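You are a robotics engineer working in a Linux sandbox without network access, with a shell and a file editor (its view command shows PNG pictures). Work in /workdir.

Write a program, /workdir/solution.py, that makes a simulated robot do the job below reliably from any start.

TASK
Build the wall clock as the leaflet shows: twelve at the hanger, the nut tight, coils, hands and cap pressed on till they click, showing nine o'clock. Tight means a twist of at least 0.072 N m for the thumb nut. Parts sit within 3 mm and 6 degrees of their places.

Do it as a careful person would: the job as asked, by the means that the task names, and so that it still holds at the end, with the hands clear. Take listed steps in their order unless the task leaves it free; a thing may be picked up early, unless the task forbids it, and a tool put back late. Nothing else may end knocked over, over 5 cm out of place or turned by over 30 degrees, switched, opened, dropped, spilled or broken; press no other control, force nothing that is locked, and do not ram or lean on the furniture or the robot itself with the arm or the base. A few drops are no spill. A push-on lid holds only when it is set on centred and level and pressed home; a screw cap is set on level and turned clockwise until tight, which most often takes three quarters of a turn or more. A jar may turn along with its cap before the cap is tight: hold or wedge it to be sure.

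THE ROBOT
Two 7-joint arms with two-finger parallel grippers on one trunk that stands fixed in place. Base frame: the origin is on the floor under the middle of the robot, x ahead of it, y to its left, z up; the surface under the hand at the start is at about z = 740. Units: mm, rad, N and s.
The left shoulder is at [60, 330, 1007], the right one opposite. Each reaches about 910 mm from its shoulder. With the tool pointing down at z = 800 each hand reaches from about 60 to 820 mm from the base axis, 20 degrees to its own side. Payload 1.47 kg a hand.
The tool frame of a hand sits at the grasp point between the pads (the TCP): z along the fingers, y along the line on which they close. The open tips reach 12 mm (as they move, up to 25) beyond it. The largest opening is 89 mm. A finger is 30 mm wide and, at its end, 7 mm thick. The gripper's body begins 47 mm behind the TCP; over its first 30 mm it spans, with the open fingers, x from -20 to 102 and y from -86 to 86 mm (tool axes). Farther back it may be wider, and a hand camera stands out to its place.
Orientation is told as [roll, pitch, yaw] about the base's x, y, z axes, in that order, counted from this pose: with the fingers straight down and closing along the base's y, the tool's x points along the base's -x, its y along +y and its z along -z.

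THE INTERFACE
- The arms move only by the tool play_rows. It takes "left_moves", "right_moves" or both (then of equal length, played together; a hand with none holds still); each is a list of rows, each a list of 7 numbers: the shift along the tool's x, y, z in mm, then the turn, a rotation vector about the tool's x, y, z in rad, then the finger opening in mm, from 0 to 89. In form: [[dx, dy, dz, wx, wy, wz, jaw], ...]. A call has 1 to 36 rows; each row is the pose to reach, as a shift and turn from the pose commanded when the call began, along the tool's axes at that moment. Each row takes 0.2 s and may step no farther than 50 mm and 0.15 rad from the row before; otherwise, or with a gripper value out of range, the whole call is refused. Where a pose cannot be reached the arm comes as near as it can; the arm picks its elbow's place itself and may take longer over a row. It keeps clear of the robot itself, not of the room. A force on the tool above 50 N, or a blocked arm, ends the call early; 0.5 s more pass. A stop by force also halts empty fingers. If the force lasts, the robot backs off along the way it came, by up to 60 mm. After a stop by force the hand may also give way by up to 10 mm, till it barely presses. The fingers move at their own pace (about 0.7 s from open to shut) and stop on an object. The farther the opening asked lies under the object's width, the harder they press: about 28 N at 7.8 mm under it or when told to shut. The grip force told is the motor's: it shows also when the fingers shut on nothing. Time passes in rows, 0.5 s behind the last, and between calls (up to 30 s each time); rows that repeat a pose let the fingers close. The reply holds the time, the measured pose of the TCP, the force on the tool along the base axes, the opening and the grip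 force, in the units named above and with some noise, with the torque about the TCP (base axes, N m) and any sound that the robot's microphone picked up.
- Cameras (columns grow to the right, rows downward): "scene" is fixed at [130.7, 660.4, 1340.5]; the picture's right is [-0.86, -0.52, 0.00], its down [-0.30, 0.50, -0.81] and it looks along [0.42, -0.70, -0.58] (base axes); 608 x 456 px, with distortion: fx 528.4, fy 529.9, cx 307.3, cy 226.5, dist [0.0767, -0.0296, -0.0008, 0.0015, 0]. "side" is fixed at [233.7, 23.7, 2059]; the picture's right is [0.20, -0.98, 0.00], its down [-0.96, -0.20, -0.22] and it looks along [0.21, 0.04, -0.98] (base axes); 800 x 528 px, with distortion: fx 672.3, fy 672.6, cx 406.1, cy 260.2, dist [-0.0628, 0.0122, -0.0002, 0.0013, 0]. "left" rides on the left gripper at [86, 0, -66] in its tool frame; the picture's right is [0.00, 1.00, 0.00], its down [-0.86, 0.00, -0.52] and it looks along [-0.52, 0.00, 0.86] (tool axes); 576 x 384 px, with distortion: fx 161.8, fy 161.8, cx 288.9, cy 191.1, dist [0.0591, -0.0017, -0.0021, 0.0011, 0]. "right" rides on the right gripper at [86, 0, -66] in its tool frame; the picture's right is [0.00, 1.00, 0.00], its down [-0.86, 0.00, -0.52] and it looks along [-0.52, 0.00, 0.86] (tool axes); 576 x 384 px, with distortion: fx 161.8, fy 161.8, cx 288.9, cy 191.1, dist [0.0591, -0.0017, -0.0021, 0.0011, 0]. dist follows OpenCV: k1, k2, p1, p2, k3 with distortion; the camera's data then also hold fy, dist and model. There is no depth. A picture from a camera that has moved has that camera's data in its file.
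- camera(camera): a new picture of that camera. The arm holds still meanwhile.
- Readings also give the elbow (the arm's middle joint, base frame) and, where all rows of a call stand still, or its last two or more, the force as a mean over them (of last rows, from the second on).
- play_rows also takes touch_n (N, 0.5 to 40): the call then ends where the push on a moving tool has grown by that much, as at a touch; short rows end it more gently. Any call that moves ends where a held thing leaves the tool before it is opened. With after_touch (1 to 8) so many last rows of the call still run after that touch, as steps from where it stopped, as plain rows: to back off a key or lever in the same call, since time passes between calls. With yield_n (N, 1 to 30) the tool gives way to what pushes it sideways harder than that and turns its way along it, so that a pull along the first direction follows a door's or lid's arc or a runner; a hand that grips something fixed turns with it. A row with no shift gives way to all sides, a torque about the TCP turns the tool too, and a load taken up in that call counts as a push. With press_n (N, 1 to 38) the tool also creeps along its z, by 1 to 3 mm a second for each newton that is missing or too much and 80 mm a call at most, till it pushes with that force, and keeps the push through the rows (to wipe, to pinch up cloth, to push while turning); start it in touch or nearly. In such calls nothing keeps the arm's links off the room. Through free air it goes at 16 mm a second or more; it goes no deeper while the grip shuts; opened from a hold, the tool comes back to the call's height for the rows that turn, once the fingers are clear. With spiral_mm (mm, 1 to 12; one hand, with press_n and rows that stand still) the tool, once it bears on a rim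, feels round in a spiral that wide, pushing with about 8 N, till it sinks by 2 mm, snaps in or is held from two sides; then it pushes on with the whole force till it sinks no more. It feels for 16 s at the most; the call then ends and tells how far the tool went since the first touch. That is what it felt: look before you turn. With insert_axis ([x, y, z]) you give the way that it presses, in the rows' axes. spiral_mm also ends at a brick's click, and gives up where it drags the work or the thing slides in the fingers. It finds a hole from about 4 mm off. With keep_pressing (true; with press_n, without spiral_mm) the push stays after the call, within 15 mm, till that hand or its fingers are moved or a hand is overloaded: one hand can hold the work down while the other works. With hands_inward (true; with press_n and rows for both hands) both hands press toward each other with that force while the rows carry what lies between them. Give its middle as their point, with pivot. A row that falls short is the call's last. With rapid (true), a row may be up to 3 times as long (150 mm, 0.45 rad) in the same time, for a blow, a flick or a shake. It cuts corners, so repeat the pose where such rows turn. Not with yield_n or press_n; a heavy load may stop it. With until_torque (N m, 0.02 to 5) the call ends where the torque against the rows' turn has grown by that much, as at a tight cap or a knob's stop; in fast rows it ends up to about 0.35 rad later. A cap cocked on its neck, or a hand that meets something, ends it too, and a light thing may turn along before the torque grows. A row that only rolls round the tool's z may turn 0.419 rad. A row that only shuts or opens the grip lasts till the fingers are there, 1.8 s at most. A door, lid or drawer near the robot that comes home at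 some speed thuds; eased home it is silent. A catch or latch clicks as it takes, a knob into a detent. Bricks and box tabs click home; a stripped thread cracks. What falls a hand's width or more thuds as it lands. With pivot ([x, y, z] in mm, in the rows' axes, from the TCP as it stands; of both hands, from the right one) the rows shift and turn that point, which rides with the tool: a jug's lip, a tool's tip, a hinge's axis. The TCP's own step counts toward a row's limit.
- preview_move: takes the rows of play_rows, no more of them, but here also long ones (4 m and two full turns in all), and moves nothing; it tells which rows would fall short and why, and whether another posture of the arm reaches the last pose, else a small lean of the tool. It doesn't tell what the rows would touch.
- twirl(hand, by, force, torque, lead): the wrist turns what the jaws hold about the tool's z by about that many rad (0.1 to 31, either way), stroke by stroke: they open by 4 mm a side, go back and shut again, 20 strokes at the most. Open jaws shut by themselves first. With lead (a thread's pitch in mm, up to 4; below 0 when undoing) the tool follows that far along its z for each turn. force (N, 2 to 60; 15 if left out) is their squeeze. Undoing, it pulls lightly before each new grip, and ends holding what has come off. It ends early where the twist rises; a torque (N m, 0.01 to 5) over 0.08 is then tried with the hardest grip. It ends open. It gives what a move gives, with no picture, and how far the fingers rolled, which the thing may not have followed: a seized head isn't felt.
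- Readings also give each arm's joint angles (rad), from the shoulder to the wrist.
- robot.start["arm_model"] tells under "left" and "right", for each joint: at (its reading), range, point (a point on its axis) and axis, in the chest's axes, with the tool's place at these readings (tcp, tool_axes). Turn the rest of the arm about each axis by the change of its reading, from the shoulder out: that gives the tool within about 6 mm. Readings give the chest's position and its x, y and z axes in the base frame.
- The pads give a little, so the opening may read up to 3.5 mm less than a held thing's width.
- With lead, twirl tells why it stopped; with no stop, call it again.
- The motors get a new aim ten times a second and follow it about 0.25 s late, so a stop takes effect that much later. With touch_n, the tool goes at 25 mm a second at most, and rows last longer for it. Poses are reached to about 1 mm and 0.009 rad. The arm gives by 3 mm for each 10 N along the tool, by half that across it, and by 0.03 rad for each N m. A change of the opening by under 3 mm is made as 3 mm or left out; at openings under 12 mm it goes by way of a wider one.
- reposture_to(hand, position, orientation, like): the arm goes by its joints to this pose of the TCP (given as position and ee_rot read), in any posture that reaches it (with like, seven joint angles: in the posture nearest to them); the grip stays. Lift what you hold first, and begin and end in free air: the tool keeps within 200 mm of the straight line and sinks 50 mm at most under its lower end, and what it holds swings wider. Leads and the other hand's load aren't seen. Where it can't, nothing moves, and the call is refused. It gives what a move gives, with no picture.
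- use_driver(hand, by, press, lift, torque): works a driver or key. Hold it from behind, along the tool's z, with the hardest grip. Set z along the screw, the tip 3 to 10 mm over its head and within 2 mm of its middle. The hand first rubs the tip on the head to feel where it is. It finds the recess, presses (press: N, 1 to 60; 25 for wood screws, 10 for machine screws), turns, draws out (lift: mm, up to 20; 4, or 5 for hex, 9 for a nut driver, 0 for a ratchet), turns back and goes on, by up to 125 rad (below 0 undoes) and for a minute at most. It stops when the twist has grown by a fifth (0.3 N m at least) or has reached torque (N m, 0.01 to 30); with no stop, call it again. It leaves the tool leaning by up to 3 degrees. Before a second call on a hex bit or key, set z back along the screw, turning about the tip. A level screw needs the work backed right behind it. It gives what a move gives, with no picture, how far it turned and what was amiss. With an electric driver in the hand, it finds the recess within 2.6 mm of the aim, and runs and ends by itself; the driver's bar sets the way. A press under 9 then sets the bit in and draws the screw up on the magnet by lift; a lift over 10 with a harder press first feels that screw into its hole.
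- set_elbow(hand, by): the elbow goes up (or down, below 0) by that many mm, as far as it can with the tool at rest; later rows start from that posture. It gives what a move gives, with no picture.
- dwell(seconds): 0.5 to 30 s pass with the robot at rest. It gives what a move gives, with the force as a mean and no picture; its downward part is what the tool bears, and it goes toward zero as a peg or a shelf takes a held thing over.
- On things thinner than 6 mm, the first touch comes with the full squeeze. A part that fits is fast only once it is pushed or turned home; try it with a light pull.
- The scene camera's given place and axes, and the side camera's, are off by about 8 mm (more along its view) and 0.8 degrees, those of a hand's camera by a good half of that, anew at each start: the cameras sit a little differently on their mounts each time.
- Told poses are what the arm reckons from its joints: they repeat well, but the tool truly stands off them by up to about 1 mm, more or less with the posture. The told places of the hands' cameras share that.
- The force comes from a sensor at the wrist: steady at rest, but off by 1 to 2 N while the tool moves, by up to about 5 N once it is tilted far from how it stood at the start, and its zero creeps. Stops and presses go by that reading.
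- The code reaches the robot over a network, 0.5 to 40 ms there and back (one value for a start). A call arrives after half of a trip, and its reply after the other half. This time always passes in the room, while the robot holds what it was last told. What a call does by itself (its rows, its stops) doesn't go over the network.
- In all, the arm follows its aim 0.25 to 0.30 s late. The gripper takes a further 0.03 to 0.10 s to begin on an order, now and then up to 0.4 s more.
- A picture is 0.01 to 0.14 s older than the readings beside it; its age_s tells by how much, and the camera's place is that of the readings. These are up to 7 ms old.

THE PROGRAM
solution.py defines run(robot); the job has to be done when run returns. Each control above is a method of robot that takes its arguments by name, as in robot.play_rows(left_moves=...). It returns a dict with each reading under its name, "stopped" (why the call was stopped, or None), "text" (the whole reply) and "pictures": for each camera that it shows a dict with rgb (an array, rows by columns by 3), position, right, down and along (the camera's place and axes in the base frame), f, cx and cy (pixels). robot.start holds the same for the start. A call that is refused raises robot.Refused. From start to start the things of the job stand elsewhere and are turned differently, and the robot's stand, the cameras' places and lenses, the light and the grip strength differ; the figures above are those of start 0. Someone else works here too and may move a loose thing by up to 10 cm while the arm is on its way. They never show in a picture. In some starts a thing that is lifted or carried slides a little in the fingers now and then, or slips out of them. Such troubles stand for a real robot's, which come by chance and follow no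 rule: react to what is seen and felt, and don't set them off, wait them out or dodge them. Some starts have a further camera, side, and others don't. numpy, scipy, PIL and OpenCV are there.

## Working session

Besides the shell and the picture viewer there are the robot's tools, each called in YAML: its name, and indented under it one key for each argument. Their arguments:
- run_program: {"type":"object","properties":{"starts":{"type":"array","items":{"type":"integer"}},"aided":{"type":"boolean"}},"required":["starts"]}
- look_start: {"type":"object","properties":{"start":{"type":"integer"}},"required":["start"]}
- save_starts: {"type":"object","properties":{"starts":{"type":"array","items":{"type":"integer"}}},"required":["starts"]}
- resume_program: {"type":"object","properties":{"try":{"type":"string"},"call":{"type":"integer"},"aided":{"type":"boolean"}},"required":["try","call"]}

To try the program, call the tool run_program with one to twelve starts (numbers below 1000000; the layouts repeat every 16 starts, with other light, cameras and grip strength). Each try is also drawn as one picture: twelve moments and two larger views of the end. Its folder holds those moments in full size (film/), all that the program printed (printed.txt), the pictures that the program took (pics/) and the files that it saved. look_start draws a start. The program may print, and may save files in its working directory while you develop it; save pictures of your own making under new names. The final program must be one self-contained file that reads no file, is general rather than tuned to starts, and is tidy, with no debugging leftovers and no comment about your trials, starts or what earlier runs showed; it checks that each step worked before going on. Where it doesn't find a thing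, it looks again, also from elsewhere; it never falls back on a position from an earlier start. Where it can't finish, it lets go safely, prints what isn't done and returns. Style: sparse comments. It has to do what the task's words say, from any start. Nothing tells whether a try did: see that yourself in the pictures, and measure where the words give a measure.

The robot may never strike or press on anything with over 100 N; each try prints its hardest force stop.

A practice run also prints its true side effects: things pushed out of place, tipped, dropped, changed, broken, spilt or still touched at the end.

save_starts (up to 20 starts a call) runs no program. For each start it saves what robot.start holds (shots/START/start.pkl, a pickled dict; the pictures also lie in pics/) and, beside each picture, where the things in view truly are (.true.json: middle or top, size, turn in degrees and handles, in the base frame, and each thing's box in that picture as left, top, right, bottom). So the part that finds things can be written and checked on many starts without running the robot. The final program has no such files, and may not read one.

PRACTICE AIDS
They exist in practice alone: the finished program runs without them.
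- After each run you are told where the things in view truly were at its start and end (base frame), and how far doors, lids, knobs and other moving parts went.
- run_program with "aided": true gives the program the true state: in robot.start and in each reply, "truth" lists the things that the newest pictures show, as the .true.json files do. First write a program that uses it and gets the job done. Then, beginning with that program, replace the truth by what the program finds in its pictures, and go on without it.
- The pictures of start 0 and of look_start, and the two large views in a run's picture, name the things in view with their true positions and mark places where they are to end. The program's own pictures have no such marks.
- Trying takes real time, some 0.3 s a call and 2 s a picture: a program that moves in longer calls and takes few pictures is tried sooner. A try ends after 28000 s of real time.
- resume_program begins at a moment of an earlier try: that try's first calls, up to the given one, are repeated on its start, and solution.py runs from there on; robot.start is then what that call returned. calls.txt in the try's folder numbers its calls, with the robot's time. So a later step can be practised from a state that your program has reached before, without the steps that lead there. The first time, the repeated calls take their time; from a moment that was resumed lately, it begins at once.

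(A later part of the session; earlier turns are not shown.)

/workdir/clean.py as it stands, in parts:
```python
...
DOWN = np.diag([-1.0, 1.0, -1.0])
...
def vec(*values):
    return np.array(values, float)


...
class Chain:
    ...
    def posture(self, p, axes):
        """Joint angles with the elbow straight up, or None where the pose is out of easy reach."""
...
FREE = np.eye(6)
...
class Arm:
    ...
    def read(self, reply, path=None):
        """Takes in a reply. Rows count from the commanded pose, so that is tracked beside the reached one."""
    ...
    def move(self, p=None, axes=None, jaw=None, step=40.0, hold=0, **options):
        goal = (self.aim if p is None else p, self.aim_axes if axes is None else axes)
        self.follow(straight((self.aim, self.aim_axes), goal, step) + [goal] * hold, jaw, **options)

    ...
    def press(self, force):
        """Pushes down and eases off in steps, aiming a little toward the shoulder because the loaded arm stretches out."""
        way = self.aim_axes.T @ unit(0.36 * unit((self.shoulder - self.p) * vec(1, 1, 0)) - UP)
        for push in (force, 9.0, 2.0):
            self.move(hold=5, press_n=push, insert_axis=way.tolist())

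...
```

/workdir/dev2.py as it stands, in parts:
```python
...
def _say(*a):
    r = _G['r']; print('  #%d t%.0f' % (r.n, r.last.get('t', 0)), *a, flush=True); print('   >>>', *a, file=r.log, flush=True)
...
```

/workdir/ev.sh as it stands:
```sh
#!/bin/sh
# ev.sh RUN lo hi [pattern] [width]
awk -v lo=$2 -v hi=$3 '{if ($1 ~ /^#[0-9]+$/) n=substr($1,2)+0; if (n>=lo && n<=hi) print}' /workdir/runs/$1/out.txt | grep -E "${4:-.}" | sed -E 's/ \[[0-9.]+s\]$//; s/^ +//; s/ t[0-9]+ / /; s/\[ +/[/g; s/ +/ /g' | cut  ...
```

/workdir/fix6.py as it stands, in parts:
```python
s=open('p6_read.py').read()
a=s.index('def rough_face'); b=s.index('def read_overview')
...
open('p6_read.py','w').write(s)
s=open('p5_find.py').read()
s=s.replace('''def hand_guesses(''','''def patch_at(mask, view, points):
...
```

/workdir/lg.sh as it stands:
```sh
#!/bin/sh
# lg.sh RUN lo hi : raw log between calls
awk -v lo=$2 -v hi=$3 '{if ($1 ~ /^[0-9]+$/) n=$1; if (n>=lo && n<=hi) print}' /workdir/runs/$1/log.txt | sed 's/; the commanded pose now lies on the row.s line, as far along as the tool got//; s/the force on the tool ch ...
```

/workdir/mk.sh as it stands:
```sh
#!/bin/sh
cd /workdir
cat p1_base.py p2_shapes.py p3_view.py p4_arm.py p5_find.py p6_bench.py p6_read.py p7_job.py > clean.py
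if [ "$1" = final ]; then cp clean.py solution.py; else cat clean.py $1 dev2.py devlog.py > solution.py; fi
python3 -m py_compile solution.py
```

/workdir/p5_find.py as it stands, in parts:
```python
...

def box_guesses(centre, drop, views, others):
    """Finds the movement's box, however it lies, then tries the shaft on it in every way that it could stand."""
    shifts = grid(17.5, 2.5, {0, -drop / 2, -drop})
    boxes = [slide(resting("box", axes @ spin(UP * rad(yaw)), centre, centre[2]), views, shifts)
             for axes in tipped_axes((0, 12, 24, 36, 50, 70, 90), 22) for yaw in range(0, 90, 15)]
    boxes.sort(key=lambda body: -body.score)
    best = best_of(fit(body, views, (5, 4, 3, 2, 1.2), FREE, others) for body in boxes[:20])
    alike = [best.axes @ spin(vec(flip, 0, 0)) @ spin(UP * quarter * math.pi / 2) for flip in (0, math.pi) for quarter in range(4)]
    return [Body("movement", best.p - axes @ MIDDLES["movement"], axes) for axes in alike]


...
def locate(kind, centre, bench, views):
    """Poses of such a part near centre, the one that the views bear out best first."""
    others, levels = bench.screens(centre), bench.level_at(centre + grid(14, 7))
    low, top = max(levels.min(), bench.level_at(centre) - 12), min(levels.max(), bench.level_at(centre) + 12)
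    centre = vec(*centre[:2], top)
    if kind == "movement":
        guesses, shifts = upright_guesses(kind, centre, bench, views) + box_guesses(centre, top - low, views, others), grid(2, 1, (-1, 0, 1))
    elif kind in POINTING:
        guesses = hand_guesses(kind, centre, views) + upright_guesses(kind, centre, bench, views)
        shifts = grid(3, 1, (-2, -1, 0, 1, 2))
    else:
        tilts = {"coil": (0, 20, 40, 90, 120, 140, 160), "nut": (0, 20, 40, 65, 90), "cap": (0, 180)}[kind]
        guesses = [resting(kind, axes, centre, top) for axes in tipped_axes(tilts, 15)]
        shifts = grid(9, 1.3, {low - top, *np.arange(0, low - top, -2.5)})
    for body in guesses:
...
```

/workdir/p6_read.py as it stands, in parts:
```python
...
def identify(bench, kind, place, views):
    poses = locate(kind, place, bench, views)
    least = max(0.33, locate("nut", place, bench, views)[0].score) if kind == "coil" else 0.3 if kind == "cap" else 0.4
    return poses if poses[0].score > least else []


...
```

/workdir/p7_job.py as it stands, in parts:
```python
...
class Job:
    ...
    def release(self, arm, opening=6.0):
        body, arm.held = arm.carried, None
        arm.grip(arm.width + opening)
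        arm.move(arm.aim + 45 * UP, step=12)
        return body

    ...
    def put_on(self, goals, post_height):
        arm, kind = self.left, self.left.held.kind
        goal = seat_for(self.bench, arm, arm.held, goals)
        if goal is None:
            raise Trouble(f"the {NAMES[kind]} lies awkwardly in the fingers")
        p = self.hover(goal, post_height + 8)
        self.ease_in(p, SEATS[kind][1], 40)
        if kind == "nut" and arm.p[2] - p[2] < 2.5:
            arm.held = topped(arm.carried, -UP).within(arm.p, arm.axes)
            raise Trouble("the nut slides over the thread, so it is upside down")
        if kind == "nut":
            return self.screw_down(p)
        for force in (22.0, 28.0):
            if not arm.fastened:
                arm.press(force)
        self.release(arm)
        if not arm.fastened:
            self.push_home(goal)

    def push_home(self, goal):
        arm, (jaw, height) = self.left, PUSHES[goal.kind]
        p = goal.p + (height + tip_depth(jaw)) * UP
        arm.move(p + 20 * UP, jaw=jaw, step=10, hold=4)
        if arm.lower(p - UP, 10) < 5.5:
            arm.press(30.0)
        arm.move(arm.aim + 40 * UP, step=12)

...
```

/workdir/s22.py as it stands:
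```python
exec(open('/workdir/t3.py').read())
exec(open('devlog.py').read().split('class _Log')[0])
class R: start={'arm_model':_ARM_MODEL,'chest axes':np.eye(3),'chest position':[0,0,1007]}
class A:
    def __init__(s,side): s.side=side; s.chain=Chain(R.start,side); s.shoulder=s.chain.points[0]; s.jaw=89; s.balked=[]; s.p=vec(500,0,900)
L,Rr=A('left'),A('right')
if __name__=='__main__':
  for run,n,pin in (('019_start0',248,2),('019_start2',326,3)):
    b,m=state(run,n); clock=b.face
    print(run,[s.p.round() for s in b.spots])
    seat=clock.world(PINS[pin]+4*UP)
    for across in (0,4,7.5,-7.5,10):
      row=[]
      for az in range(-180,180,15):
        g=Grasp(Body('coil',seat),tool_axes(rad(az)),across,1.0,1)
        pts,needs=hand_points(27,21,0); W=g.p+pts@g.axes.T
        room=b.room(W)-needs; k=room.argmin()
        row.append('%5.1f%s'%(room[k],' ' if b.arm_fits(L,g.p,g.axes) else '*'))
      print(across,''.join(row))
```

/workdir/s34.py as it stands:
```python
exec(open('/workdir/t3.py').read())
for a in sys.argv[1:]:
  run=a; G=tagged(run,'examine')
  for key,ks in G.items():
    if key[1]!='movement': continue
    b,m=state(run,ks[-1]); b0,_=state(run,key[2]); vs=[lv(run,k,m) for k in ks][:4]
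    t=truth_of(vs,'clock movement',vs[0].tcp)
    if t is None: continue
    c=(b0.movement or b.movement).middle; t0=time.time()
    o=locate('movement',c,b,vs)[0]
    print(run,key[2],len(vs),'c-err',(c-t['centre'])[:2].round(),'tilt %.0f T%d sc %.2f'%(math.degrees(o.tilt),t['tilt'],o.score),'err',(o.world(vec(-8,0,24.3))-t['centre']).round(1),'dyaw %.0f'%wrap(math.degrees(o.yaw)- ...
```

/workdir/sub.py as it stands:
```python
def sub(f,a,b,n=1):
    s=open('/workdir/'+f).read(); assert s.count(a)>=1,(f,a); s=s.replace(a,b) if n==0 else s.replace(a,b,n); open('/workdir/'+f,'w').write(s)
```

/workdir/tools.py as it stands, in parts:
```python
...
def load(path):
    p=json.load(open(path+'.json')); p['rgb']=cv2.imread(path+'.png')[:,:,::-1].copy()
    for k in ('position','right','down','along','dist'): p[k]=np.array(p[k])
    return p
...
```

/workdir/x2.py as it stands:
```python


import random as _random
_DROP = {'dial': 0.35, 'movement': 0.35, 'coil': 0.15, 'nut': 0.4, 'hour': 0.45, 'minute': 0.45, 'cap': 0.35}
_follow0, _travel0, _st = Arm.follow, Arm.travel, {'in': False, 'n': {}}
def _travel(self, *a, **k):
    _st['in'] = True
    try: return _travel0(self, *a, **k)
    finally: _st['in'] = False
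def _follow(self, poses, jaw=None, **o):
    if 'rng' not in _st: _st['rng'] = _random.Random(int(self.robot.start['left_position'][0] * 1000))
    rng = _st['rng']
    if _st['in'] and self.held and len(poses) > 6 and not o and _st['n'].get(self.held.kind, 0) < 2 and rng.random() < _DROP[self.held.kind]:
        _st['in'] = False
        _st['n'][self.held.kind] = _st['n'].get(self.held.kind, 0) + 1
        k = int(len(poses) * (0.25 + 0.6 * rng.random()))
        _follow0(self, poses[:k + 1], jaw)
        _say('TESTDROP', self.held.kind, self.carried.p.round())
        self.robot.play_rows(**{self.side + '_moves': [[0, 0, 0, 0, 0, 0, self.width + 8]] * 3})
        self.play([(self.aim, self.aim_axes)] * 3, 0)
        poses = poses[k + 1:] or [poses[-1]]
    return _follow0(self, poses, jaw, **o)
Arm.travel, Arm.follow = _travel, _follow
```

```bash
cd /workdir && python3 - <<'E'
from sub import sub
sub('p5_find.py','def box_guesses(centre, drop, views, others):','def box_guesses(centre, drop, views):')
sub('p5_find.py','(5, 4, 3, 2, 1.2), FREE, others) for body','(5, 4, 3, 2, 1.2)) for body')
sub('p5_find.py','box_guesses(centre, top - low, views, others)','box_guesses(centre, top - low, views)')
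sub('p6_read.py','''else 0.3 if kind == "cap" else 0.4''','''else 0.3 if kind in ("cap", "movement") else 0.4''')
E
python3 s34.py 024_start14 | head -3; n=$(grep "passed its limit" runs/024_start12/log.txt | head -1 | cut -d' ' -f1); ./lg.sh 024_start12 $((n-4)) $((n+14)) 250 | sed "s/'stops so far: 1, the hardest at 50 N'//"
```

```text
024_start14 56 4 c-err [-2. -6.] tilt 0 T0 sc 0.46 err [-0.6 -0.2  0.3] dyaw 0 3.5s
024_start14 102 4 c-err [-4. -7.] tilt 27 T27 sc 0.44 err [-0.6 -0.6 -1.1] dyaw -0 4.2s
024_start14 130 4 c-err [-4. -7.] tilt 27 T27 sc 0.44 err [-0.8 -1.  -1.1] dyaw -0 4.0s
548 left=(3, [-0.0, -0.01, 1.73, 0.0, 0.0, 0.0, 0.0]) touch_n=3.0 -> 1412.2 [598.3, 95.6, 829.9] [0.007, 0.0, 2.62] [-0.3, 0.2, 1.0] [0.03, 0.02, -0.01] 12.8 24.6 ["stopped in row 3 (left hand): TOUCH"]
   >>> lower short 1.93 foot [605.8  91.1 804.8] F [-0.3  0.2  1. ] [0.0s]
   >>> ease_in off [0.  0.6 0.4] [0.0s]
549 left=(6, [0.0, 0.0, 0.0, 0.0, 0.0, 0.0, 0.0]) press_n=22.0 insert_axis=[-0.34, 0.03, 0.94] -> 1414.0 [598.1, 96.0, 827.2] [0.004, 0.031, 2.62] [0.0, 0.3, 21.5] [-0.03, -0.16, 0.01] 12.8 25.3 []
550 left=(6, [0.0, 0.0, 0.0, 0.0, 0.0, 0.0, 0.0]) press_n=9.0 insert_axis=[-0.34, 0.03, 0.94] -> 1415.7 [598.4, 96.0, 827.2] [0.007, 0.016, 2.62] [0.4, -0.2, 10.5] [-0.04, -0.12, 0.01] 12.8 25.1 []
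551 left=(6, [0.0, 0.0, 0.0, 0.0, 0.0, 0.0, 0.0]) press_n=2.0 insert_axis=[-0.34, 0.03, 0.94] -> 1417.4 [598.0, 95.6, 828.3] [0.007, 0.004, 2.62] [-0.2, 0.9, 3.7] [0.02, -0.05, 0.0] 12.8 24.6 []
   >>> press 22.0 fastened False foot [605.6  91.1 803.2] F [-0.2  0.9  3.7] [0.0s]
552 left=(6, [0.0, 0.0, 0.0, 0.0, 0.0, 0.0, 0.0]) press_n=28.0 insert_axis=[-0.34, 0.03, 0.94] -> 1419.3 [596.0, 96.9, 820.6] [0.002, 0.028, 2.621] [-0.4, 0.3, 1.8] [0.02, 0.0, 0.01] 12.4 25.1 ['heard: snap', , '
553 left=(6, [0.0, 0.0, 0.0, 0.0, 0.0, 0.0, 0.0]) press_n=9.0 insert_axis=[-0.34, 0.03, 0.94] -> 1421.0 [596.3, 96.8, 820.4] [0.002, 0.038, 2.622] [-1.9, 0.6, 10.8] [0.03, 0.0, 0.02] 12.4 24.4 []
554 left=(6, [0.0, 0.0, 0.0, 0.0, 0.0, 0.0, 0.0]) press_n=2.0 insert_axis=[-0.34, 0.03, 0.94] -> 1422.7 [596.5, 96.7, 820.6] [0.002, 0.03, 2.621] [-0.8, 0.3, 2.8] [0.05, -0.02, 0.01] 12.4 25.2 []
   >>> press 28.0 fastened True foot [604.7  92.  795.8] F [-0.8  0.3  2.8] [0.0s]
555 left=(3, [0.0, 0.0, 0.0, 0.0, 0.0, 0.0, 18.4]) -> 1424.1 [596.5, 96.7, 820.6] [0.002, 0.03, 2.621] [-0.1, -0.2, 0.2] [0.07, -0.01, 0.0] 18.4 0.0 []
556 left=(4, [1.35, 0.09, -44.98, 0.0, 0.0, 0.0, 18.4]) -> 1425.4 [596.4, 97.0, 865.1] [0.002, 0.03, 2.62] [0.5, 0.3, -0.2] [-0.02, 0.07, 0.0] 18.4 0.1 []
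557 left=(21, [22.65, -25.47, 21.53, 0.4, -0.3, 1.96, 89.0]) -> 1430.8 [629.7, 107.3, 844.7] [0.002, -0.434, 0.632] [-0.5, 0.1, 0.5] [0.0, -0.06, -0.03] 88.8 0.1 []
558 camera left ('sight_post', '', 556)
559 left=(23, [38.62, 24.56, -17.86, -0.88, 0.0, -1.9, 89.0]) -> 1435.9 [580.5, 101.7, 843.9] [0.004, -0.44, 2.728] [0.3, 0.0, 0.3] [0.02, 0.02, 0.0] 88.8 0.1 []
560 camera left ('sight_post', '', 556)
561 left=(22, [38.38, 24.45, -18.09, -0.89, 0.0, -1.9, 89.0]) -> 1440.8 [609.3, 62.2, 843.9] [0.002, -0.437, -1.457] [0.2, -0.1, 0.2] [0.07, 0.02, -0.02] 88.8 0.0 []
562 camera left ('sight_post', '', 556)
   >>> confirm face 0.37 [0.0s]
   >>> sight_post shaft p[607.4  90.6 760. ] yaw 0.0 tilt 0 sc 0.00 clock face p[607.4  90.6 776. ] yaw -0.3 tilt 0 sc 0.37 | err [1.4 0.6 0.4] T0 dyaw -0.3 [0.4s]
   >>> on_post cap p[606.5  90.7 804.7] yaw 4.1 tilt 0 sc 0.63 | err [0.5 0.7 0.4] T0 off [-0.9  0.1  0.3] [0.0s]
563 left=(23, [251.41, -272.23, -289.18, 0.37, 0.33, 1.65, 89.0]) -> 1446.4 [300.5, 379.8, 1000.2] [0.0, 0.004, 3.14] [0.2, 0.1, -0.1] [0.02, 0.03, -0.01] 88.8 0.1 []
   >>> ENDTraceback (most recent call last):
  File "/workdir/s34.py", line 11, in <module>
    print(run,key[2],len(vs),'c-err',(c-t['centre'])[:2].round(),'tilt %.0f T%d sc %.2f'%(math.degrees(o.tilt),t['tilt'],o.score),'err',(o.world(vec(-8,0,24.3))-t['centre']).round(1),'dyaw %.0f'%wrap(math.degrees(o.yaw)-t['yaw']-90,360),'%.1fs'%(time.time()-t0),flush=True)
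    ~~~~~^^^^^^^^^^^^^^^^^^^^^^^^^^^^^^^^^^^^^^^^^^^^^^^^^^^^^^^^^^^^^^^^^^^^^^^^^^^^^^^^^^^^^^^^^^^^^^^^^^^^^^^^^^^^^^^^^^^^^^^^^^^^^^^^^^^^^^^^^^^^^^^^^^^^^^^^^^^^^^^^^^^^^^^^^^^^^^^^^^^^^^^^^^^^^^^^^^^^^^^^^^^^^^^^^^^^^^^^^^^^^^^^^^^^^^^^^^^^^^^^^^^^^^^^^^^^^^^^^^^^^^^^
BrokenPipeError: [Errno 32] Broken pipe
Exception ignored on flushing sys.stdout:
BrokenPipeError: [Errno 32] Broken pipe
```

```bash
cd /workdir && cat > s35.py <<'E'
import re,glob,collections,sys
C=collections.Counter()
for f in sorted(glob.glob('runs/02[0-9]_start*/out.txt')+glob.glob('runs/0[3-9][0-9]_start*/out.txt')+glob.glob('runs/019_start*/out.txt')):
    if int(f[5:8])<int(sys.argv[1]): continue
    kind=None; seq=[]
    for l in open(f):
        m=re.search(r'held_as_seen .* seen (\w+)',l)
        if m or 'sight_post' in l or 'END' in l:
            if seq: C[(kind,' '.join(seq))]+=1
            seq=[]; kind=m[1] if m else None
        m=re.search(r' press (\d+)\.0 fastened (\w+)',l)
        if m: seq.append(m[1]+m[2][0])
for k in sorted(C,key=str): print(k,C[k])
E
python3 s35.py 19; grep -c "passed its limit" runs/02[0-4]*/log.txt | grep -v ":0"
```

```text
('cap', '22F 28T') 1
('cap', '22T') 14
('coil', '22F 28F 30T') 11
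('coil', '22T') 53
('hour', '22T') 16
('minute', '22T') 16
runs/022_start5/log.txt:1
runs/023_start11/log.txt:1
runs/024_start12/log.txt:1
```

```bash
cd /workdir && python3 - <<'E'
from sub import sub
sub('p7_job.py','''        for force in (22.0, 28.0):
            if not arm.fastened:
                arm.press(force)
        self.release(arm)''','''        if not arm.fastened:
            arm.press(22.0)
        self.release(arm)''')
sub('p7_job.py','arm.press(30.0)','arm.press(32.0)')
E
cat >> x2.py <<'E'
_press0 = Arm.press
def _press(self, force):
    if self.held and self.held.kind != 'coil' and _st['rng'].random() < 0.6:
        _say('TESTWEAK'); self.move(hold=5, press_n=2.5); return
    return _press0(self, force)
Arm.press = _press
E
./mk.sh x2.py
```

```text
(no output)
```

run_program:
  starts: [14,0,17,18,19,20]
  aided: true

```text
start 14: the program ran to its end; ended at 2230 s after 812 calls; force stops 0; side effects: none; picture: runs/025_start14/film.png
truly, at the start (base frame, mm): clock movement middle [772.0, -14.0, 776.0], turned -9.0 degrees; pink clock face middle [643.0, 335.0, 768.0], turned -140.0 degrees; hour coil middle [538.0, 15.0, 760.0], turned -90.0 degrees; hour coil middle [552.0, -33.0, 760.0], turned 8.0 degrees; hour coil middle [593.0, 15.0, 760.0], turned -90.0 degrees; hour coil middle [593.0, -45.0, 760.0], turned -90.0 degrees; thumb nut middle [577.0, -85.0, 756.0], turned -77.0 degrees; hour hand middle [711.0, -50.0, 755.0], turned 70.0 degrees; minute hand middle [669.0, -148.0, 752.0], turned 26.0 degrees; pearl cap middle [490.0, -112.0, 746.0], turned -67.0 degrees; clock case middle [621.0, 140.0, 769.0], turned -90.0 degrees; green work board middle [643.0, 140.0, 757.0], turned -90.0 degrees
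truly, at the end (base frame, mm): clock movement middle [580.0, 175.0, 792.0], turned 70.0 degrees; pink clock face middle [572.0, 178.0, 791.0], turned 70.0 degrees; hour coil middle [594.0, 233.0, 798.0], turned 4.0 degrees; hour coil middle [629.0, 156.0, 790.0], turned -43.0 degrees; hour coil middle [552.0, 120.0, 796.0], turned -133.0 degrees; hour coil middle [517.0, 197.0, 804.0], turned -133.0 degrees; thumb nut middle [573.0, 177.0, 793.0], turned -36.0 degrees; hour hand middle [710.0, -50.0, 755.0], turned 70.0 degrees; minute hand middle [669.0, -149.0, 752.0], turned 28.0 degrees; pearl cap middle [490.0, -112.0, 746.0], turned -67.0 degrees; clock case middle [559.0, 182.0, 779.0], turned 70.0 degrees
#82 Once more, as the movement slipped in the fingers
#150 Once more, as the movement slipped in the fingers
#288 Once more, as the coil slipped in the fingers
#311 Once more, as the coil has moved
#371 Once more, as the coil has moved
#468 Once more, as the coil slipped in the fingers
#520 Once more, as the nut slipped in the fingers
#546 Once more, as the nut slipped in the fingers
#572 Once more, as the nut slides over the thread, so it is upside down
#699 Once more, as the nut slipped in the fingers
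#712 Once more, as the face isn't where it was seen
#728 Once more, as the nut slipped in the fingers
#741 Once more, as the face isn't where it was seen
#751 Once more, as the face isn't where it was seen
#763 Once more, as the face isn't where it was seen
#773 Once more, as the face isn't where it was seen
#785 Once more, as the face isn't where it was seen
#797 Once more, as the face isn't where it was seen
#809 Once more, as the face isn't where it was seen
#809 Stopped, as it went wrong too often. Not done: nut, hour hand, minute hand, cap

start 0: the program ran to its end; ended at 1052 s after 509 calls; force stops 0; side effects: none; picture: runs/025_start0/film.png
truly, at the start (base frame, mm): clock movement middle [706.0, -112.0, 776.0], turned 91.0 degrees; pink clock face middle [593.0, 285.0, 768.0], turned -140.0 degrees; hour coil middle [438.0, 20.0, 748.0], turned -64.0 degrees; hour coil middle [426.0, -100.0, 747.0], turned -155.0 degrees; hour coil middle [543.0, -35.0, 760.0], turned -90.0 degrees; hour coil middle [543.0, -95.0, 760.0], turned -90.0 degrees; thumb nut middle [519.0, -138.0, 756.0], turned 101.0 degrees; hour hand middle [610.0, -72.0, 755.0], turned -98.0 degrees; minute hand middle [638.0, -193.0, 755.0], turned -141.0 degrees; pearl cap middle [361.0, -47.0, 746.0], turned -148.0 degrees; clock case middle [571.0, 90.0, 769.0], turned -90.0 degrees; green work board middle [593.0, 90.0, 757.0], turned -90.0 degrees
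truly, at the end (base frame, mm): clock movement middle [549.0, 91.0, 784.0], turned -89.0 degrees; pink clock face middle [557.0, 90.0, 782.0], turned -90.0 degrees; hour coil middle [497.0, 90.0, 788.0], turned 113.0 degrees; hour coil middle [427.0, -100.0, 747.0], turned -146.0 degrees; hour coil middle [617.0, 91.0, 788.0], turned -66.0 degrees; hour coil middle [557.0, 150.0, 788.0], turned 45.0 degrees; thumb nut middle [519.0, -138.0, 756.0], turned 101.0 degrees; hour hand middle [610.0, -72.0, 755.0], turned -98.0 degrees; minute hand middle [638.0, -193.0, 755.0], turned -141.0 degrees; pearl cap middle [361.0, -47.0, 746.0], turned -148.0 degrees
#90 Once more, as the movement slipped in the fingers
#148 Once more, as the movement slipped in the fingers
#242 Once more, as the face slipped in the fingers
#275 Once more, as the face slipped in the fingers
#464 Once more, as it found no way there; nothing moved
#466 Once more, as it found no way there; nothing moved
#468 Once more, as it found no way there; nothing moved
#470 Once more, as it found no way there; nothing moved
#472 Once more, as it found no way there; nothing moved
#474 Once more, as it found no way there; nothing moved
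#476 Once more, as it found no way there; nothing moved
#478 Once more, as it found no way there; nothing moved
#480 Once more, as it found no way there; nothing moved
#482 Once more, as it found no way there; nothing moved
#484 Once more, as it found no way there; nothing moved
#486 Once more, as it found no way there; nothing moved
#488 Once more, as it found no way there; nothing moved
#490 Once more, as it found no way there; nothing moved
#490 Stopped, as it went wrong too often. Not done: coil, nut, hour hand, minute hand, cap

start 17: the program ran to its end; ended at 479 s after 203 calls; force stops 0; side effects: none; picture: runs/025_start17/film.png
truly, at the start (base frame, mm): clock movement middle [664.0, -41.0, 776.0], turned -80.0 degrees; pink clock face middle [593.0, 335.0, 768.0], turned -140.0 degrees; hour coil middle [431.0, 25.0, 748.0], turned 21.0 degrees; hour coil middle [407.0, -21.0, 748.0], turned -117.0 degrees; hour coil middle [535.0, 25.0, 760.0], turned -141.0 degrees; hour coil middle [543.0, -45.0, 760.0], turned -90.0 degrees; thumb nut middle [504.0, -164.0, 744.0], turned -23.0 degrees; hour hand middle [587.0, -19.0, 755.0], turned 127.0 degrees; minute hand middle [674.0, -149.0, 751.0], turned -51.0 degrees; pearl cap middle [455.0, -81.0, 758.0], turned 63.0 degrees; clock case middle [571.0, 140.0, 769.0], turned -90.0 degrees; green work board middle [593.0, 140.0, 757.0], turned -90.0 degrees
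truly, at the end (base frame, mm): clock movement middle [605.0, 89.0, 800.0], turned -88.0 degrees; pink clock face middle [593.0, 335.0, 768.0], turned -140.0 degrees; hour coil middle [431.0, 25.0, 748.0], turned 21.0 degrees; hour coil middle [407.0, -21.0, 748.0], turned -117.0 degrees; hour coil middle [535.0, 25.0, 760.0], turned -141.0 degrees; hour coil middle [543.0, -45.0, 760.0], turned -90.0 degrees; thumb nut middle [504.0, -164.0, 744.0], turned -23.0 degrees; hour hand middle [587.0, -19.0, 755.0], turned 127.0 degrees; minute hand middle [674.0, -149.0, 751.0], turned -51.0 degrees; pearl cap middle [455.0, -81.0, 758.0], turned 63.0 degrees; clock case middle [571.0, 140.0, 769.0], turned -90.0 degrees
#79 Once more, as the movement slipped in the fingers
#202 Stopped, as no movement was found. Not done: movement, face, coil, coil, coil, coil, nut, hour hand, minute hand, cap

start 18: the program ran to its end; ended at 2184 s after 904 calls; force stops 0; side effects: none; picture: runs/025_start18/film.png
truly, at the start (base frame, mm): clock movement middle [707.0, -38.0, 776.0], turned 69.0 degrees; pink clock face middle [593.0, 285.0, 768.0], turned -140.0 degrees; hour coil middle [488.0, -35.0, 760.0], turned -90.0 degrees; hour coil middle [458.0, -90.0, 760.0], turned 149.0 degrees; hour coil middle [543.0, -35.0, 760.0], turned -90.0 degrees; hour coil middle [543.0, -95.0, 760.0], turned -90.0 degrees; thumb nut middle [543.0, -155.0, 756.0], turned -90.0 degrees; hour hand middle [669.0, -134.0, 755.0], turned 19.0 degrees; minute hand middle [587.0, -193.0, 754.0], turned -15.0 degrees; pearl cap middle [441.0, -169.0, 746.0], turned 109.0 degrees; clock case middle [571.0, 90.0, 769.0], turned -90.0 degrees; green work board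 middle [593.0, 90.0, 757.0], turned -90.0 degrees
truly, at the end (base frame, mm): clock movement middle [550.0, 92.0, 785.0], turned -91.0 degrees; pink clock face middle [558.0, 92.0, 782.0], turned -91.0 degrees; hour coil middle [559.0, 152.0, 788.0], turned 151.0 degrees; hour coil middle [618.0, 91.0, 788.0], turned -172.0 degrees; hour coil middle [498.0, 93.0, 788.0], turned 112.0 degrees; hour coil middle [557.0, 32.0, 788.0], turned -134.0 degrees; thumb nut middle [558.0, 92.0, 784.0], turned -35.0 degrees; hour hand middle [558.0, 105.0, 793.0], turned -89.0 degrees; minute hand middle [578.0, 92.0, 801.0], turned -91.0 degrees; pearl cap middle [558.0, 92.0, 811.0], turned -48.0 degrees
#103 Once more, as the movement slipped in the fingers
#165 Once more, as the movement doesn't go on
#197 Once more, as the movement slipped in the fingers
#256 Once more, as the movement slipped in the fingers
#357 Once more, as the coil slipped in the fingers
#418 Once more, as the coil slipped in the fingers
#566 Once more, as the nut slipped in the fingers
#823 Once more, as the cap slipped in the fingers
#903 The clock is built.

start 19: the program ran to its end; ended at 6786 s after 2464 calls; force stops 0; side effects: none; picture: runs/025_start19/film.png
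truly, at the start (base frame, mm): clock movement middle [817.0, 176.0, 776.0], turned -86.0 degrees; pink clock face middle [693.0, 335.0, 768.0], turned -140.0 degrees; hour coil middle [525.0, 58.0, 748.0], turned 79.0 degrees; hour coil middle [532.0, -9.0, 747.0], turned -73.0 degrees; hour coil middle [632.0, 11.0, 760.0], turned -135.0 degrees; hour coil middle [643.0, -45.0, 760.0], turned -90.0 degrees; thumb nut middle [643.0, -105.0, 756.0], turned -90.0 degrees; hour hand middle [697.0, -7.0, 755.0], turned -92.0 degrees; minute hand middle [741.0, -123.0, 755.0], turned -68.0 degrees; pearl cap middle [427.0, -25.0, 746.0], turned 21.0 degrees; clock case middle [671.0, 140.0, 769.0], turned -90.0 degrees; green work board middle [693.0, 140.0, 757.0], turned -90.0 degrees
truly, at the end (base frame, mm): clock movement middle [649.0, 140.0, 784.0], turned -90.0 degrees; pink clock face middle [656.0, 140.0, 782.0], turned -90.0 degrees; hour coil middle [525.0, 58.0, 748.0], turned 79.0 degrees; hour coil middle [507.0, -4.0, 748.0], turned 85.0 degrees; hour coil middle [717.0, 141.0, 788.0], turned -113.0 degrees; hour coil middle [657.0, 201.0, 788.0], turned 23.0 degrees; thumb nut middle [643.0, -105.0, 756.0], turned -90.0 degrees; hour hand middle [697.0, -7.0, 755.0], turned -92.0 degrees; minute hand middle [741.0, -123.0, 755.0], turned -68.0 degrees; pearl cap middle [427.0, -25.0, 746.0], turned 21.0 degrees
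#430 Once more, as the coil slipped in the fingers
#596 Once more, as the coil won't lie upright
#760 Once more, as the coil won't lie upright
#880 Once more, as the coil slipped in the fingers
#1034 Once more, as the coil won't lie upright
#1193 Once more, as the coil won't lie upright
#1349 Once more, as the coil won't lie upright
#1505 Once more, as the coil won't lie upright
#1664 Once more, as the coil won't lie upright
#1825 Once more, as the coil won't lie upright
#1985 Once more, as the coil won't lie upright
#2145 Once more, as the coil won't lie upright
#2304 Once more, as the coil won't lie upright
#2463 Once more, as the coil won't lie upright
#2463 Stopped, as it went wrong too often. Not done: coil, coil, nut, hour hand, minute hand, cap

start 20: the program ran to its end; ended at 5562 s after 2142 calls; force stops 0; side effects: none; picture: runs/025_start20/film.png
truly, at the start (base frame, mm): clock movement middle [714.0, -14.0, 776.0], turned -5.0 degrees; pink clock face middle [593.0, 335.0, 768.0], turned -140.0 degrees; hour coil middle [420.0, -5.0, 748.0], turned -25.0 degrees; hour coil middle [409.0, -71.0, 748.0], turned -153.0 degrees; hour coil middle [543.0, 15.0, 760.0], turned -90.0 degrees; hour coil middle [543.0, -45.0, 760.0], turned -90.0 degrees; thumb nut middle [543.0, -105.0, 756.0], turned -90.0 degrees; hour hand middle [610.0, -22.0, 755.0], turned -98.0 degrees; minute hand middle [665.0, -101.0, 755.0], turned -43.0 degrees; pearl cap middle [523.0, -155.0, 746.0], turned 96.0 degrees; clock case middle [571.0, 140.0, 769.0], turned -90.0 degrees; green work board middle [593.0, 140.0, 757.0], turned -90.0 degrees
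truly, at the end (base frame, mm): clock movement middle [551.0, 140.0, 784.0], turned -90.0 degrees; pink clock face middle [558.0, 139.0, 782.0], turned -90.0 degrees; hour coil middle [497.0, -4.0, 760.0], turned 121.0 degrees; hour coil middle [409.0, -71.0, 748.0], turned -153.0 degrees; hour coil middle [619.0, 140.0, 788.0], turned -113.0 degrees; hour coil middle [543.0, -45.0, 760.0], turned -90.0 degrees; thumb nut middle [543.0, -105.0, 756.0], turned -90.0 degrees; hour hand middle [610.0, -22.0, 755.0], turned -98.0 degrees; minute hand middle [665.0, -101.0, 755.0], turned -43.0 degrees; pearl cap middle [523.0, -155.0, 746.0], turned 96.0 degrees; clock case middle [572.0, 140.0, 769.0], turned -90.0 degrees
#76 Once more, as the movement slipped in the fingers
#298 Once more, as the coil slipped in the fingers
#367 Once more, as the coil slipped in the fingers
#518 Once more, as the coil won't lie upright
#670 Once more, as the coil won't lie upright
#833 Once more, as the coil won't lie upright
#970 Once more, as the coil won't lie upright
#1109 Once more, as the coil won't lie upright
#1243 Once more, as the coil won't lie upright
#1389 Once more, as the coil won't lie upright
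#1546 Once more, as the coil won't lie upright
#1688 Once more, as the coil won't lie upright
#1834 Once more, as the coil won't lie upright
#1985 Once more, as the coil won't lie upright
#2141 Once more, as the coil won't lie upright
#2141 Stopped, as it went wrong too often. Not done: coil, coil, coil, nut, hour hand, minute hand, cap
```

```bash
cd /workdir; ./ev.sh 025_start14 545 730 '' 210 | grep -v "confirm\|refcheck\|fit1\|locate\|overview" | head -70
```

```text
#549 recover done
#555 sight_post shaft p[605.5 139.7 760. ] yaw 0.0 tilt 0 sc 0.00 clock face p[605.5 139.7 776. ] yaw -0.4 tilt 0 sc 0.31 | err [0.5 -0.3 0.4] T0 dyaw -0.4
#555 on_post None off None
#563 examine nut at [592. -6. 752.] -> nut p[592.8 -6. 752. ] yaw 0.0 tilt 0 sc 0.47 | err [-0.2 -1. 0. ] T180
#563 plan_fitting az -30 lean 0 x_up 0.00 pt [0. 0. 22.9] jaw 34
#567 seize left width 20.8
#570 held_as_seen expected [606. 139.6 816.4] seen nut p[606. 139.6 817. ] yaw -15.6 tilt 0 sc 0.00 | err [1. -0.4 1. ] T180
#571 hover [605.7 139.4 806.3]
#572 lower short 2.14 foot [606.3 139.1 780.6] F [0.3 -0.1 0. ]
#572 ease_in off [0.6 -0.3 0.6]
Once more, as the nut slides over the thread, so it is upside down
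#574 plan_laying [540.9 10.2 775.8] z_axis [0.94 -0.04 -0.34] -> nut p[558.5 9.4 769.4] yaw -2.6 tilt 110 sc 0.00 | err [-43.8 -130.7 -56. ] T180
#576 lower short 0.27 foot [558.8 9.5 769.2] F [0.7 -0.7 -0.4]
#578 recover done
#584 sight_post shaft p[605.5 139.6 760. ] yaw 0.0 tilt 0 sc 0.00 clock face p[605.5 139.6 776. ] yaw -0.4 tilt 0 sc 0.32 | err [0.5 -0.4 0.4] T0 dyaw -0.4
#584 on_post None off None
#598 examine nut at [563. 9. 752.] -> nut p[575.3 11.4 752. ] yaw -0.0 tilt 0 sc 0.47 | err [-0.7 -0.6 0. ] T180
#598 plan_fitting None
#598 plan_ferry left az 90 lean 0 x_up 0.00 pt [-7. -0. 22.9] jaw 34
#603 seize left width 21.2
#604 plan_laying [543. 10.1 778.1] z_axis [0.94 -0.04 -0.34] -> nut p[558.5 9.4 764.8] yaw -92.5 tilt 110 sc 0.00 | err [-13.8 -2.7 -13.6] T180
#606 lower short 0.44 foot [558.8 8.8 764.8] F [1.2 -0.9 0. ]
#616 examine nut at [563. 9. 752.] -> nut p[575.1 10.4 752. ] yaw 0.0 tilt 0 sc 0.54 | err [-0.9 -0.6 0. ] T180
#616 plan_fitting None
#616 plan_ferry left az 90 lean 0 x_up 0.00 pt [-7. 0. 22.9] jaw 34
#623 seize left width 21.2
#624 plan_laying [542.5 10.2 777.7] z_axis [0.94 -0.04 -0.34] -> nut p[558.5 9.4 764.8] yaw -92.5 tilt 110 sc 0.00 | err [-12.8 -2.7 -12.6] T180
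#628 lower short -0.34 foot [558.5 9.2 764. ] F [1. -1. 0.1]
#640 examine nut at [562. 9. 752.] -> nut p[555.9 12.5 761.6] yaw 15.4 tilt 90 sc 0.48 | err [-0.1 -0.8 -0.4] T90
#640 plan_fitting None
#640 plan_ferry left az -5 lean 0 x_up 0.00 pt [-11.5 0. 17.9] jaw 34
#645 seize left width 22.0
#646 plan_laying [549.5 9.8 775.8] z_axis [0.94 -0.04 -0.34] -> nut p[560.9 9.3 755.9] yaw -2.7 tilt 20 sc 0.00 | err [1.2 -2.7 -23.3] T90
#648 lower short -0.22 foot [561. 9.3 755.2] F [1.1 -1.1 -0.2]
#662 examine nut at [562. 9. 752.] -> nut p[561. 8.4 752. ] yaw -0.0 tilt 0 sc 0.57 | err [-1. -0.6 0. ] T0
#662 plan_fitting az -30 lean 0 x_up 0.00 pt [0. 0. 22.9] jaw 34
#668 seize left width 21.6
#671 held_as_seen expected [605.7 138.7 815.9] seen nut p[605.7 138.7 815.7] yaw -15.5 tilt 0 sc 0.00 | err [-0.3 -0.3 -0.3] T1
#672 hover [605.6 139.3 806.9]
#673 lower short 5.99 foot [605.6 139.3 784.5] F [0.7 -0.8 0.1]
#673 ease_in off [0. 0. 4.5]
#686 screw_down fastened False
#692 sight_post shaft p[605.5 139.5 760. ] yaw 0.0 tilt 0 sc 0.00 clock face p[605.5 139.5 776. ] yaw -0.7 tilt 0 sc 0.32 | err [-0.5 -0.5 0.4] T0 dyaw -0.7
#692 on_post nut p[605.4 139.2 779.5] yaw -0.0 tilt 0 sc 0.61 | err [-0.6 -0.8 -0.5] T0 off [-0.1 -0.2 -0.5]
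#692 plan_fitting None
#692 plan_ferry left az 90 lean 0 x_up 0.00 pt [-7. -0. 22.9] jaw 34
#697 seize left width 21.6
#698 plan_laying [542.8 10.1 778. ] z_axis [0.94 -0.04 -0.34] -> nut p[558.5 9.4 764.8] yaw -92.5 tilt 110 sc 0.00 | err [-43.8 -130.7 -40.6] T1
Once more, as the nut slipped in the fingers
#702 recover done
Once more, as the face isn't where it was seen
#712 recover done
#720 sight_post shaft p[578.6 6.7 760. ] yaw 0.0 tilt 0 sc 0.00 clock face p[578.6 6.7 776. ] yaw -0.4 tilt 0 sc 0.20 | err [-0.4 -1.3 0.4] T0 dyaw 85.6
#720 on_post nut p[578.8 6.7 779.4] yaw -0.0 tilt 0 sc 0.60 | err [-1.2 -0.3 -0.6] T0 off [0.2 -0. -0.6]
#720 plan_fitting None
#720 plan_ferry left az 90 lean 0 x_up 0.00 pt [-7. -0. 22.9] jaw 34
#725 seize left width 22.0
#726 plan_laying [539.8 252.3 777.8] z_axis [0.3 -0.89 -0.34] -> nut p[544.8 237.6 764.8] yaw -161.0 tilt 110 sc 0.00 | err [-33. 226. -40.6] T0
Once more, as the nut slipped in the fingers
```

```bash
cd /workdir && ./ev.sh 025_start0 440 466 '' 210 | tail -12; ./lg.sh 025_start0 458 466 420; grep -n "^46[2-4] " runs/025_start0/calls.txt | cut -c1-300
```

```text
#452 locate nut p[425.5 -100.3 746.9] yaw 7.2 tilt 42 sc 0.29 | err [-91.5 35.9 -6.1] T0
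#458 locate coil p[430.1 -103.3 752.9] yaw 103.9 tilt 139 sc 0.39 | err [0.1 0.3 -0.3] T139
#458 locate nut p[425.6 -100.4 747. ] yaw 7.1 tilt 42 sc 0.27 | err [-91.4 35.9 -6. ] T0
#458 examine coil at [431. -104. 740.] -> coil p[430.1 -103.3 752.9] yaw 103.9 tilt 139 sc 0.39 | err [0.1 0.3 -0.3] T139
#458 plan_fitting None
#458 plan_ferry left az -42 lean 60 x_up 0.87 pt [-7. -0. 21.4] jaw 33
#460 fit1 coil shift [-0.3 0.1 0. ] tool [-0.1 0.1 -0.2] sc 0.46
#462 seize left width 20.8
#463 plan_laying [515.3 -63.9 782.3] z_axis [-0.48 -0.15 -0.87] -> coil p[501.6 -68.3 765.1] yaw 55.0 tilt 49 sc 0.00 | err [69.7 29.8 3.5] T140
Once more, as it found no way there; nothing moved
#465 plan_laying [515.3 -63.9 782.3] z_axis [-0.48 -0.15 -0.87] -> coil p[501.6 -68.3 765.1] yaw 55.0 tilt 49 sc 0.00 | err [68.7 29.8 -103.5] T140
Once more, as it found no way there; nothing moved
458 camera left ('examine', 'coil', 444)
   >>> locate coil p[ 430.1 -103.3  752.9] yaw 103.9 tilt 139 sc 0.39 | err [ 0.1  0.3 -0.3] T139 [1.3s]
   >>> locate nut p[ 425.6 -100.4  747. ] yaw 7.1 tilt 42 sc 0.27 | err [-91.4  35.9  -6. ] T0 [0.6s]
   >>> examine coil at [ 431. -104.  740.] -> coil p[ 430.1 -103.3  752.9] yaw 103.9 tilt 139 sc 0.39 | err [ 0.1  0.3 -0.3] T139 [4.5s]
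   >>> plan_fitting None [0.0s]
   >>> plan_ferry left az -42 lean 60 x_up 0.87 pt [-7.  -0.  21.4] jaw 33 [1.6s]
459 left=(30, [32.21, 17.09, -14.14, 0.58, 1.03, -1.84, 33.0]) -> 995.3 [417.4, -91.0, 790.4] [0.002, 1.047, 2.407] [-0.5, -0.5, 0.6] [0.12, 0.02, 0.07] 32.8 0.1 []
460 camera left ('seize', 'coil', 458)
   >>>   fit1 coil shift [-0.3  0.1  0. ] tool [-0.1  0.1 -0.2] sc 0.46
461 left=(11, [-20.74, 0.1, 11.98, 0.0, 0.0, 0.0, 33.0]) touch_n=4.0 -> 998.2 [417.2, -92.0, 767.0] [0.002, 1.047, 2.407] [-0.6, -0.6, 0.3] [0.09, -0.01, 0.09] 32.8 0.1 []
462 left=(3, [0.0, 0.0, 0.0, 0.0, 0.0, 0.0, 0.0]) -> 999.5 [417.1, -92.1, 767.3] [0.002, 1.047, 2.407] [-0.5, -0.7, 1.0] [0.09, -0.01, 0.08] 20.8 27.7 []
   >>> seize left width 20.8 [0.1s]
463 left=(3, [17.32, 0.01, -10.0, 0.0, 0.0, 0.0, 0.0]) -> 1000.7 [416.4, -91.5, 786.7] [0.002, 1.047, 2.407] [-0.5, -0.5, 0.4] [0.09, 0.0, 0.06] 20.8 28.0 []
   >>> plan_laying [515.3 -63.9 782.3] z_axis [-0.48 -0.15 -0.87] -> coil p[501.6 -68.3 765.1] yaw 55.0 tilt 49 sc 0.00 | err [69.7 29.8  3.5] T140 [0.0s]
464 left=(6, [92.94, 0.04, -53.67, 0.0, 0.0, 0.0, 0.0]) -> 1002.5 [416.9, -91.5, 893.7] [0.002, 1.045, 2.407] [-0.5, -0.2, 0.2] [0.06, -0.02, 0.05] 20.8 27.7 []
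465 left=(3, [0.0, 0.0, 0.0, 0.0, 0.0, 0.0, 0.0]) -> 1003.8 [417.2, -91.6, 893.6] [0.002, 1.047, 2.407] [-0.6, -0.3, 0.1] [0.07, -0.03, 0.07] 20.8 27.6 []
   >>> plan_laying [515.3 -63.9 782.3] z_axis [-0.48 -0.15 -0.87] -> coil p[501.6 -68.3 765.1] yaw 55.0 tilt 49 sc 0.00 | err [  68.7   29.8 -103.5] T140 [0.0s]
466 left=(1, [0.05, 0.0, -0.03, 0.0, 0.0, 0.0, 0.0]) -> 1004.6 [417.2, -91.6, 893.7] [0.002, 1.047, 2.407] [-0.5, -0.2, 0.1] [0.05, -0.02, 0.04] 20.8 28.3 []
462:462 999.5 s play_rows
463:463 1000.7 s play_rows
464:464 1002.5 s play_rows
```

```bash
cd /workdir && ./lg.sh 025_start14 673 687 330 | sed 's/\[0.0, 0.0, 0.0[^]]*\]//'; python3 - <<'E'
exec(open('/workdir/s22.py').read().split("if __name__")[0])
r=pickle.load(open('runs/025_start0/c460.pkl','rb')); print(r['left_joint angles'],r['left_position'],r['left_ee_rot'])
R=Rotation.from_euler('xyz',r['left_ee_rot']).as_matrix()@DOWN
for z in (767,790,850,893,943): print(z,L.chain.posture(vec(417,-91,z),R))
print(L.chain.range)
E
```

```text
673 left=(33, [-0.06, 0.01, 37.8, 0.0, 0.0, 0.0, 0.0]) touch_n=3.0 -> 1611.7 [605.6, 139.3, 811.4] [-0.002, 0.0, 2.873] [0.7, -0.8, 0.1] [0.15, 0.1, 0.04] 21.6 28.2 ["stopped in row 30 (left hand): TOUCH"]
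   >>> lower short 5.99 foot [605.6 139.3 784.5] F [ 0.7 -0.8  0.1] [0.0s]
   >>> ease_in off [0.  0.  4.5] [0.0s]
674 twirl hand=left by=12.0 force=20.0 torque=0.1 lead=0.8 -> 1651.0 [605.4, 138.0, 811.1] [-0.002, -0.014, 0.299] [0.5, -0.8, 0.2] [0.13, 0.13, 0.04] 32.4 0.1 ['fingers rolled: 12.008', 'strokes: 5']
675 left=(19, [-0.52, 1.16, 0.0, -0.02, 0.0, -2.57, 32.4]) -> 1655.4 [605.7, 139.6, 810.9] [0.002, -0.007, 2.875] [0.3, -0.6, 0.0] [0.11, 0.08, 0.04] 32.4 0.1 []
676 twirl hand=left by=12.0 force=20.0 torque=0.1 lead=0.8 -> 1694.6 [604.5, 139.1, 810.4] [-0.005, -0.002, 0.28] [0.7, -0.6, 0.2] [0.12, 0.15, 0.05] 32.0 0.0 ['fingers rolled: 12.008', 'strokes: 5']
677 left=(19, [-1.06, -0.13, 0.0, -0.0, -0.01, -2.59, 32.0]) -> 1699.0 [605.8, 138.4, 810.1] [0.0, -0.004, 2.873] [0.8, -0.6, 0.1] [0.11, 0.17, 0.04] 32.0 0.0 []
678 twirl hand=left by=12.0 force=20.0 torque=0.1 lead=0.8 -> 1739.7 [607.3, 139.2, 813.5] [-0.007, -0.014, 2.692] [1.5, -1.2, 0.8] [0.11, 0.1, 0.05] 4.8 26.4 ['fingers rolled: 9.599', 'strokes: 4', 'stopped: the grip shut on nothing']
679 left=(2, [-1.6, 0.7, 0.02, -0.01, 0.01, -0.18, 4.8]) -> 1740.6 [606.1, 139.0, 813.9] [-0.003, -0.002, 2.873] [2.6, -0.1, 0.7] [0.09, 0.12, 0.04] 4.8 15.5 []
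680 twirl hand=left by=12.0 force=20.0 torque=0.1 lead=0.8 -> 1783.0 [606.0, 139.5, 814.6] [-0.001, -0.005, 0.295] [0.7, -0.9, 0.2] [0.16, 0.14, 0.05] 12.8 0.0 ['fingers rolled: 12.008', 'strokes: 5']
681 left=(19, [0.49, -0.09, -0.0, -0.01, -0.0, -2.58, 12.8]) -> 1787.3 [605.1, 139.3, 814.4] [0.004, 0.001, 2.871] [0.8, -0.8, 0.0] [0.15, 0.17, 0.04] 12.8 0.0 []
682 twirl hand=left by=12.0 force=20.0 torque=0.1 lead=0.8 -> 1827.8 [604.1, 138.7, 815.5] [0.003, -0.007, 0.29] [0.8, -0.7, 0.2] [0.13, 0.17, 0.04] 12.8 0.0 ['fingers rolled: 12.008', 'strokes: 5']
683 left=(19, [-1.56, 0.13, 0.01, -0.01, 0.0, -2.58, 12.8]) -> 1832.1 [605.8, 139.4, 815.2] [0.002, -0.002, 2.873] [0.8, -0.8, 0.3] [0.15, 0.16, 0.04] 12.8 0.1 []
684 twirl hand=left by=12.0 force=20.0 torque=0.1 lead=0.8 -> 1873.5 [605.5, 138.9, 816.8] [0.005, 0.0, 0.3] [0.6, -0.7, -0.1] [0.13, 0.13, 0.04] 12.8 0.1 ['fingers rolled: 12.008', 'strokes: 5']
685 left=(19, [-0.16, 0.33, 0.0, 0.0, 0.0, -2.57, 12.8]) -> 1877.8 [605.1, 139.2, 816.3] [-0.004, -0.005, 2.871] [0.7, -1.1, -0.2] [0.19, 0.15, 0.03] 12.8 0.1 []
686 left=(4, [-0.11, -0.14, -45.0, 0.0, 0.0, 0.0, 12.8]) -> 1879.2 [604.9, 139.7, 861.4] [-0.004, -0.005, 2.868] [0.5, -1.3, -0.2] [0.23, 0.12, 0.03] 12.8 0.1 []
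   >>> screw_down fastened False [0.1s]
687 left=(21, [12.86, 25.16, 16.91, -0.45, -0.28, -1.99, 89.0]) -> 1884.5 [610.6, 112.0, 844.8] [-0.002, -0.438, -1.379] [0.6, -0.9, 0.1] [0.15, 0.12, 0.02] 88.4 0.1 []
[1.073, 0.724, -0.108, 2.442, 0.211, -1.051, 0.087] [417.4, -91.0, 790.4] [0.002, 1.047, 2.407]
767 [ 0.97  0.81  0.    2.4   0.23 -1.11  0.02]
790 [ 0.97  0.72  0.    2.44  0.23 -1.07  0.01]
850 [ 0.98  0.5  -0.    2.52  0.27 -0.93 -0.04]
893 [ 1.    0.35 -0.    2.55  0.31 -0.81 -0.08]
943 [ 0.85  0.04 -0.    2.26 -2.68  0.23  2.75]
[[-3.05  3.05]
 [-2.02  2.06]
 [-3.05  3.05]
 [-0.05  3.16]
 [-3.05  3.05]
 [-1.66  3.11]
 [-3.05  3.05]]
```

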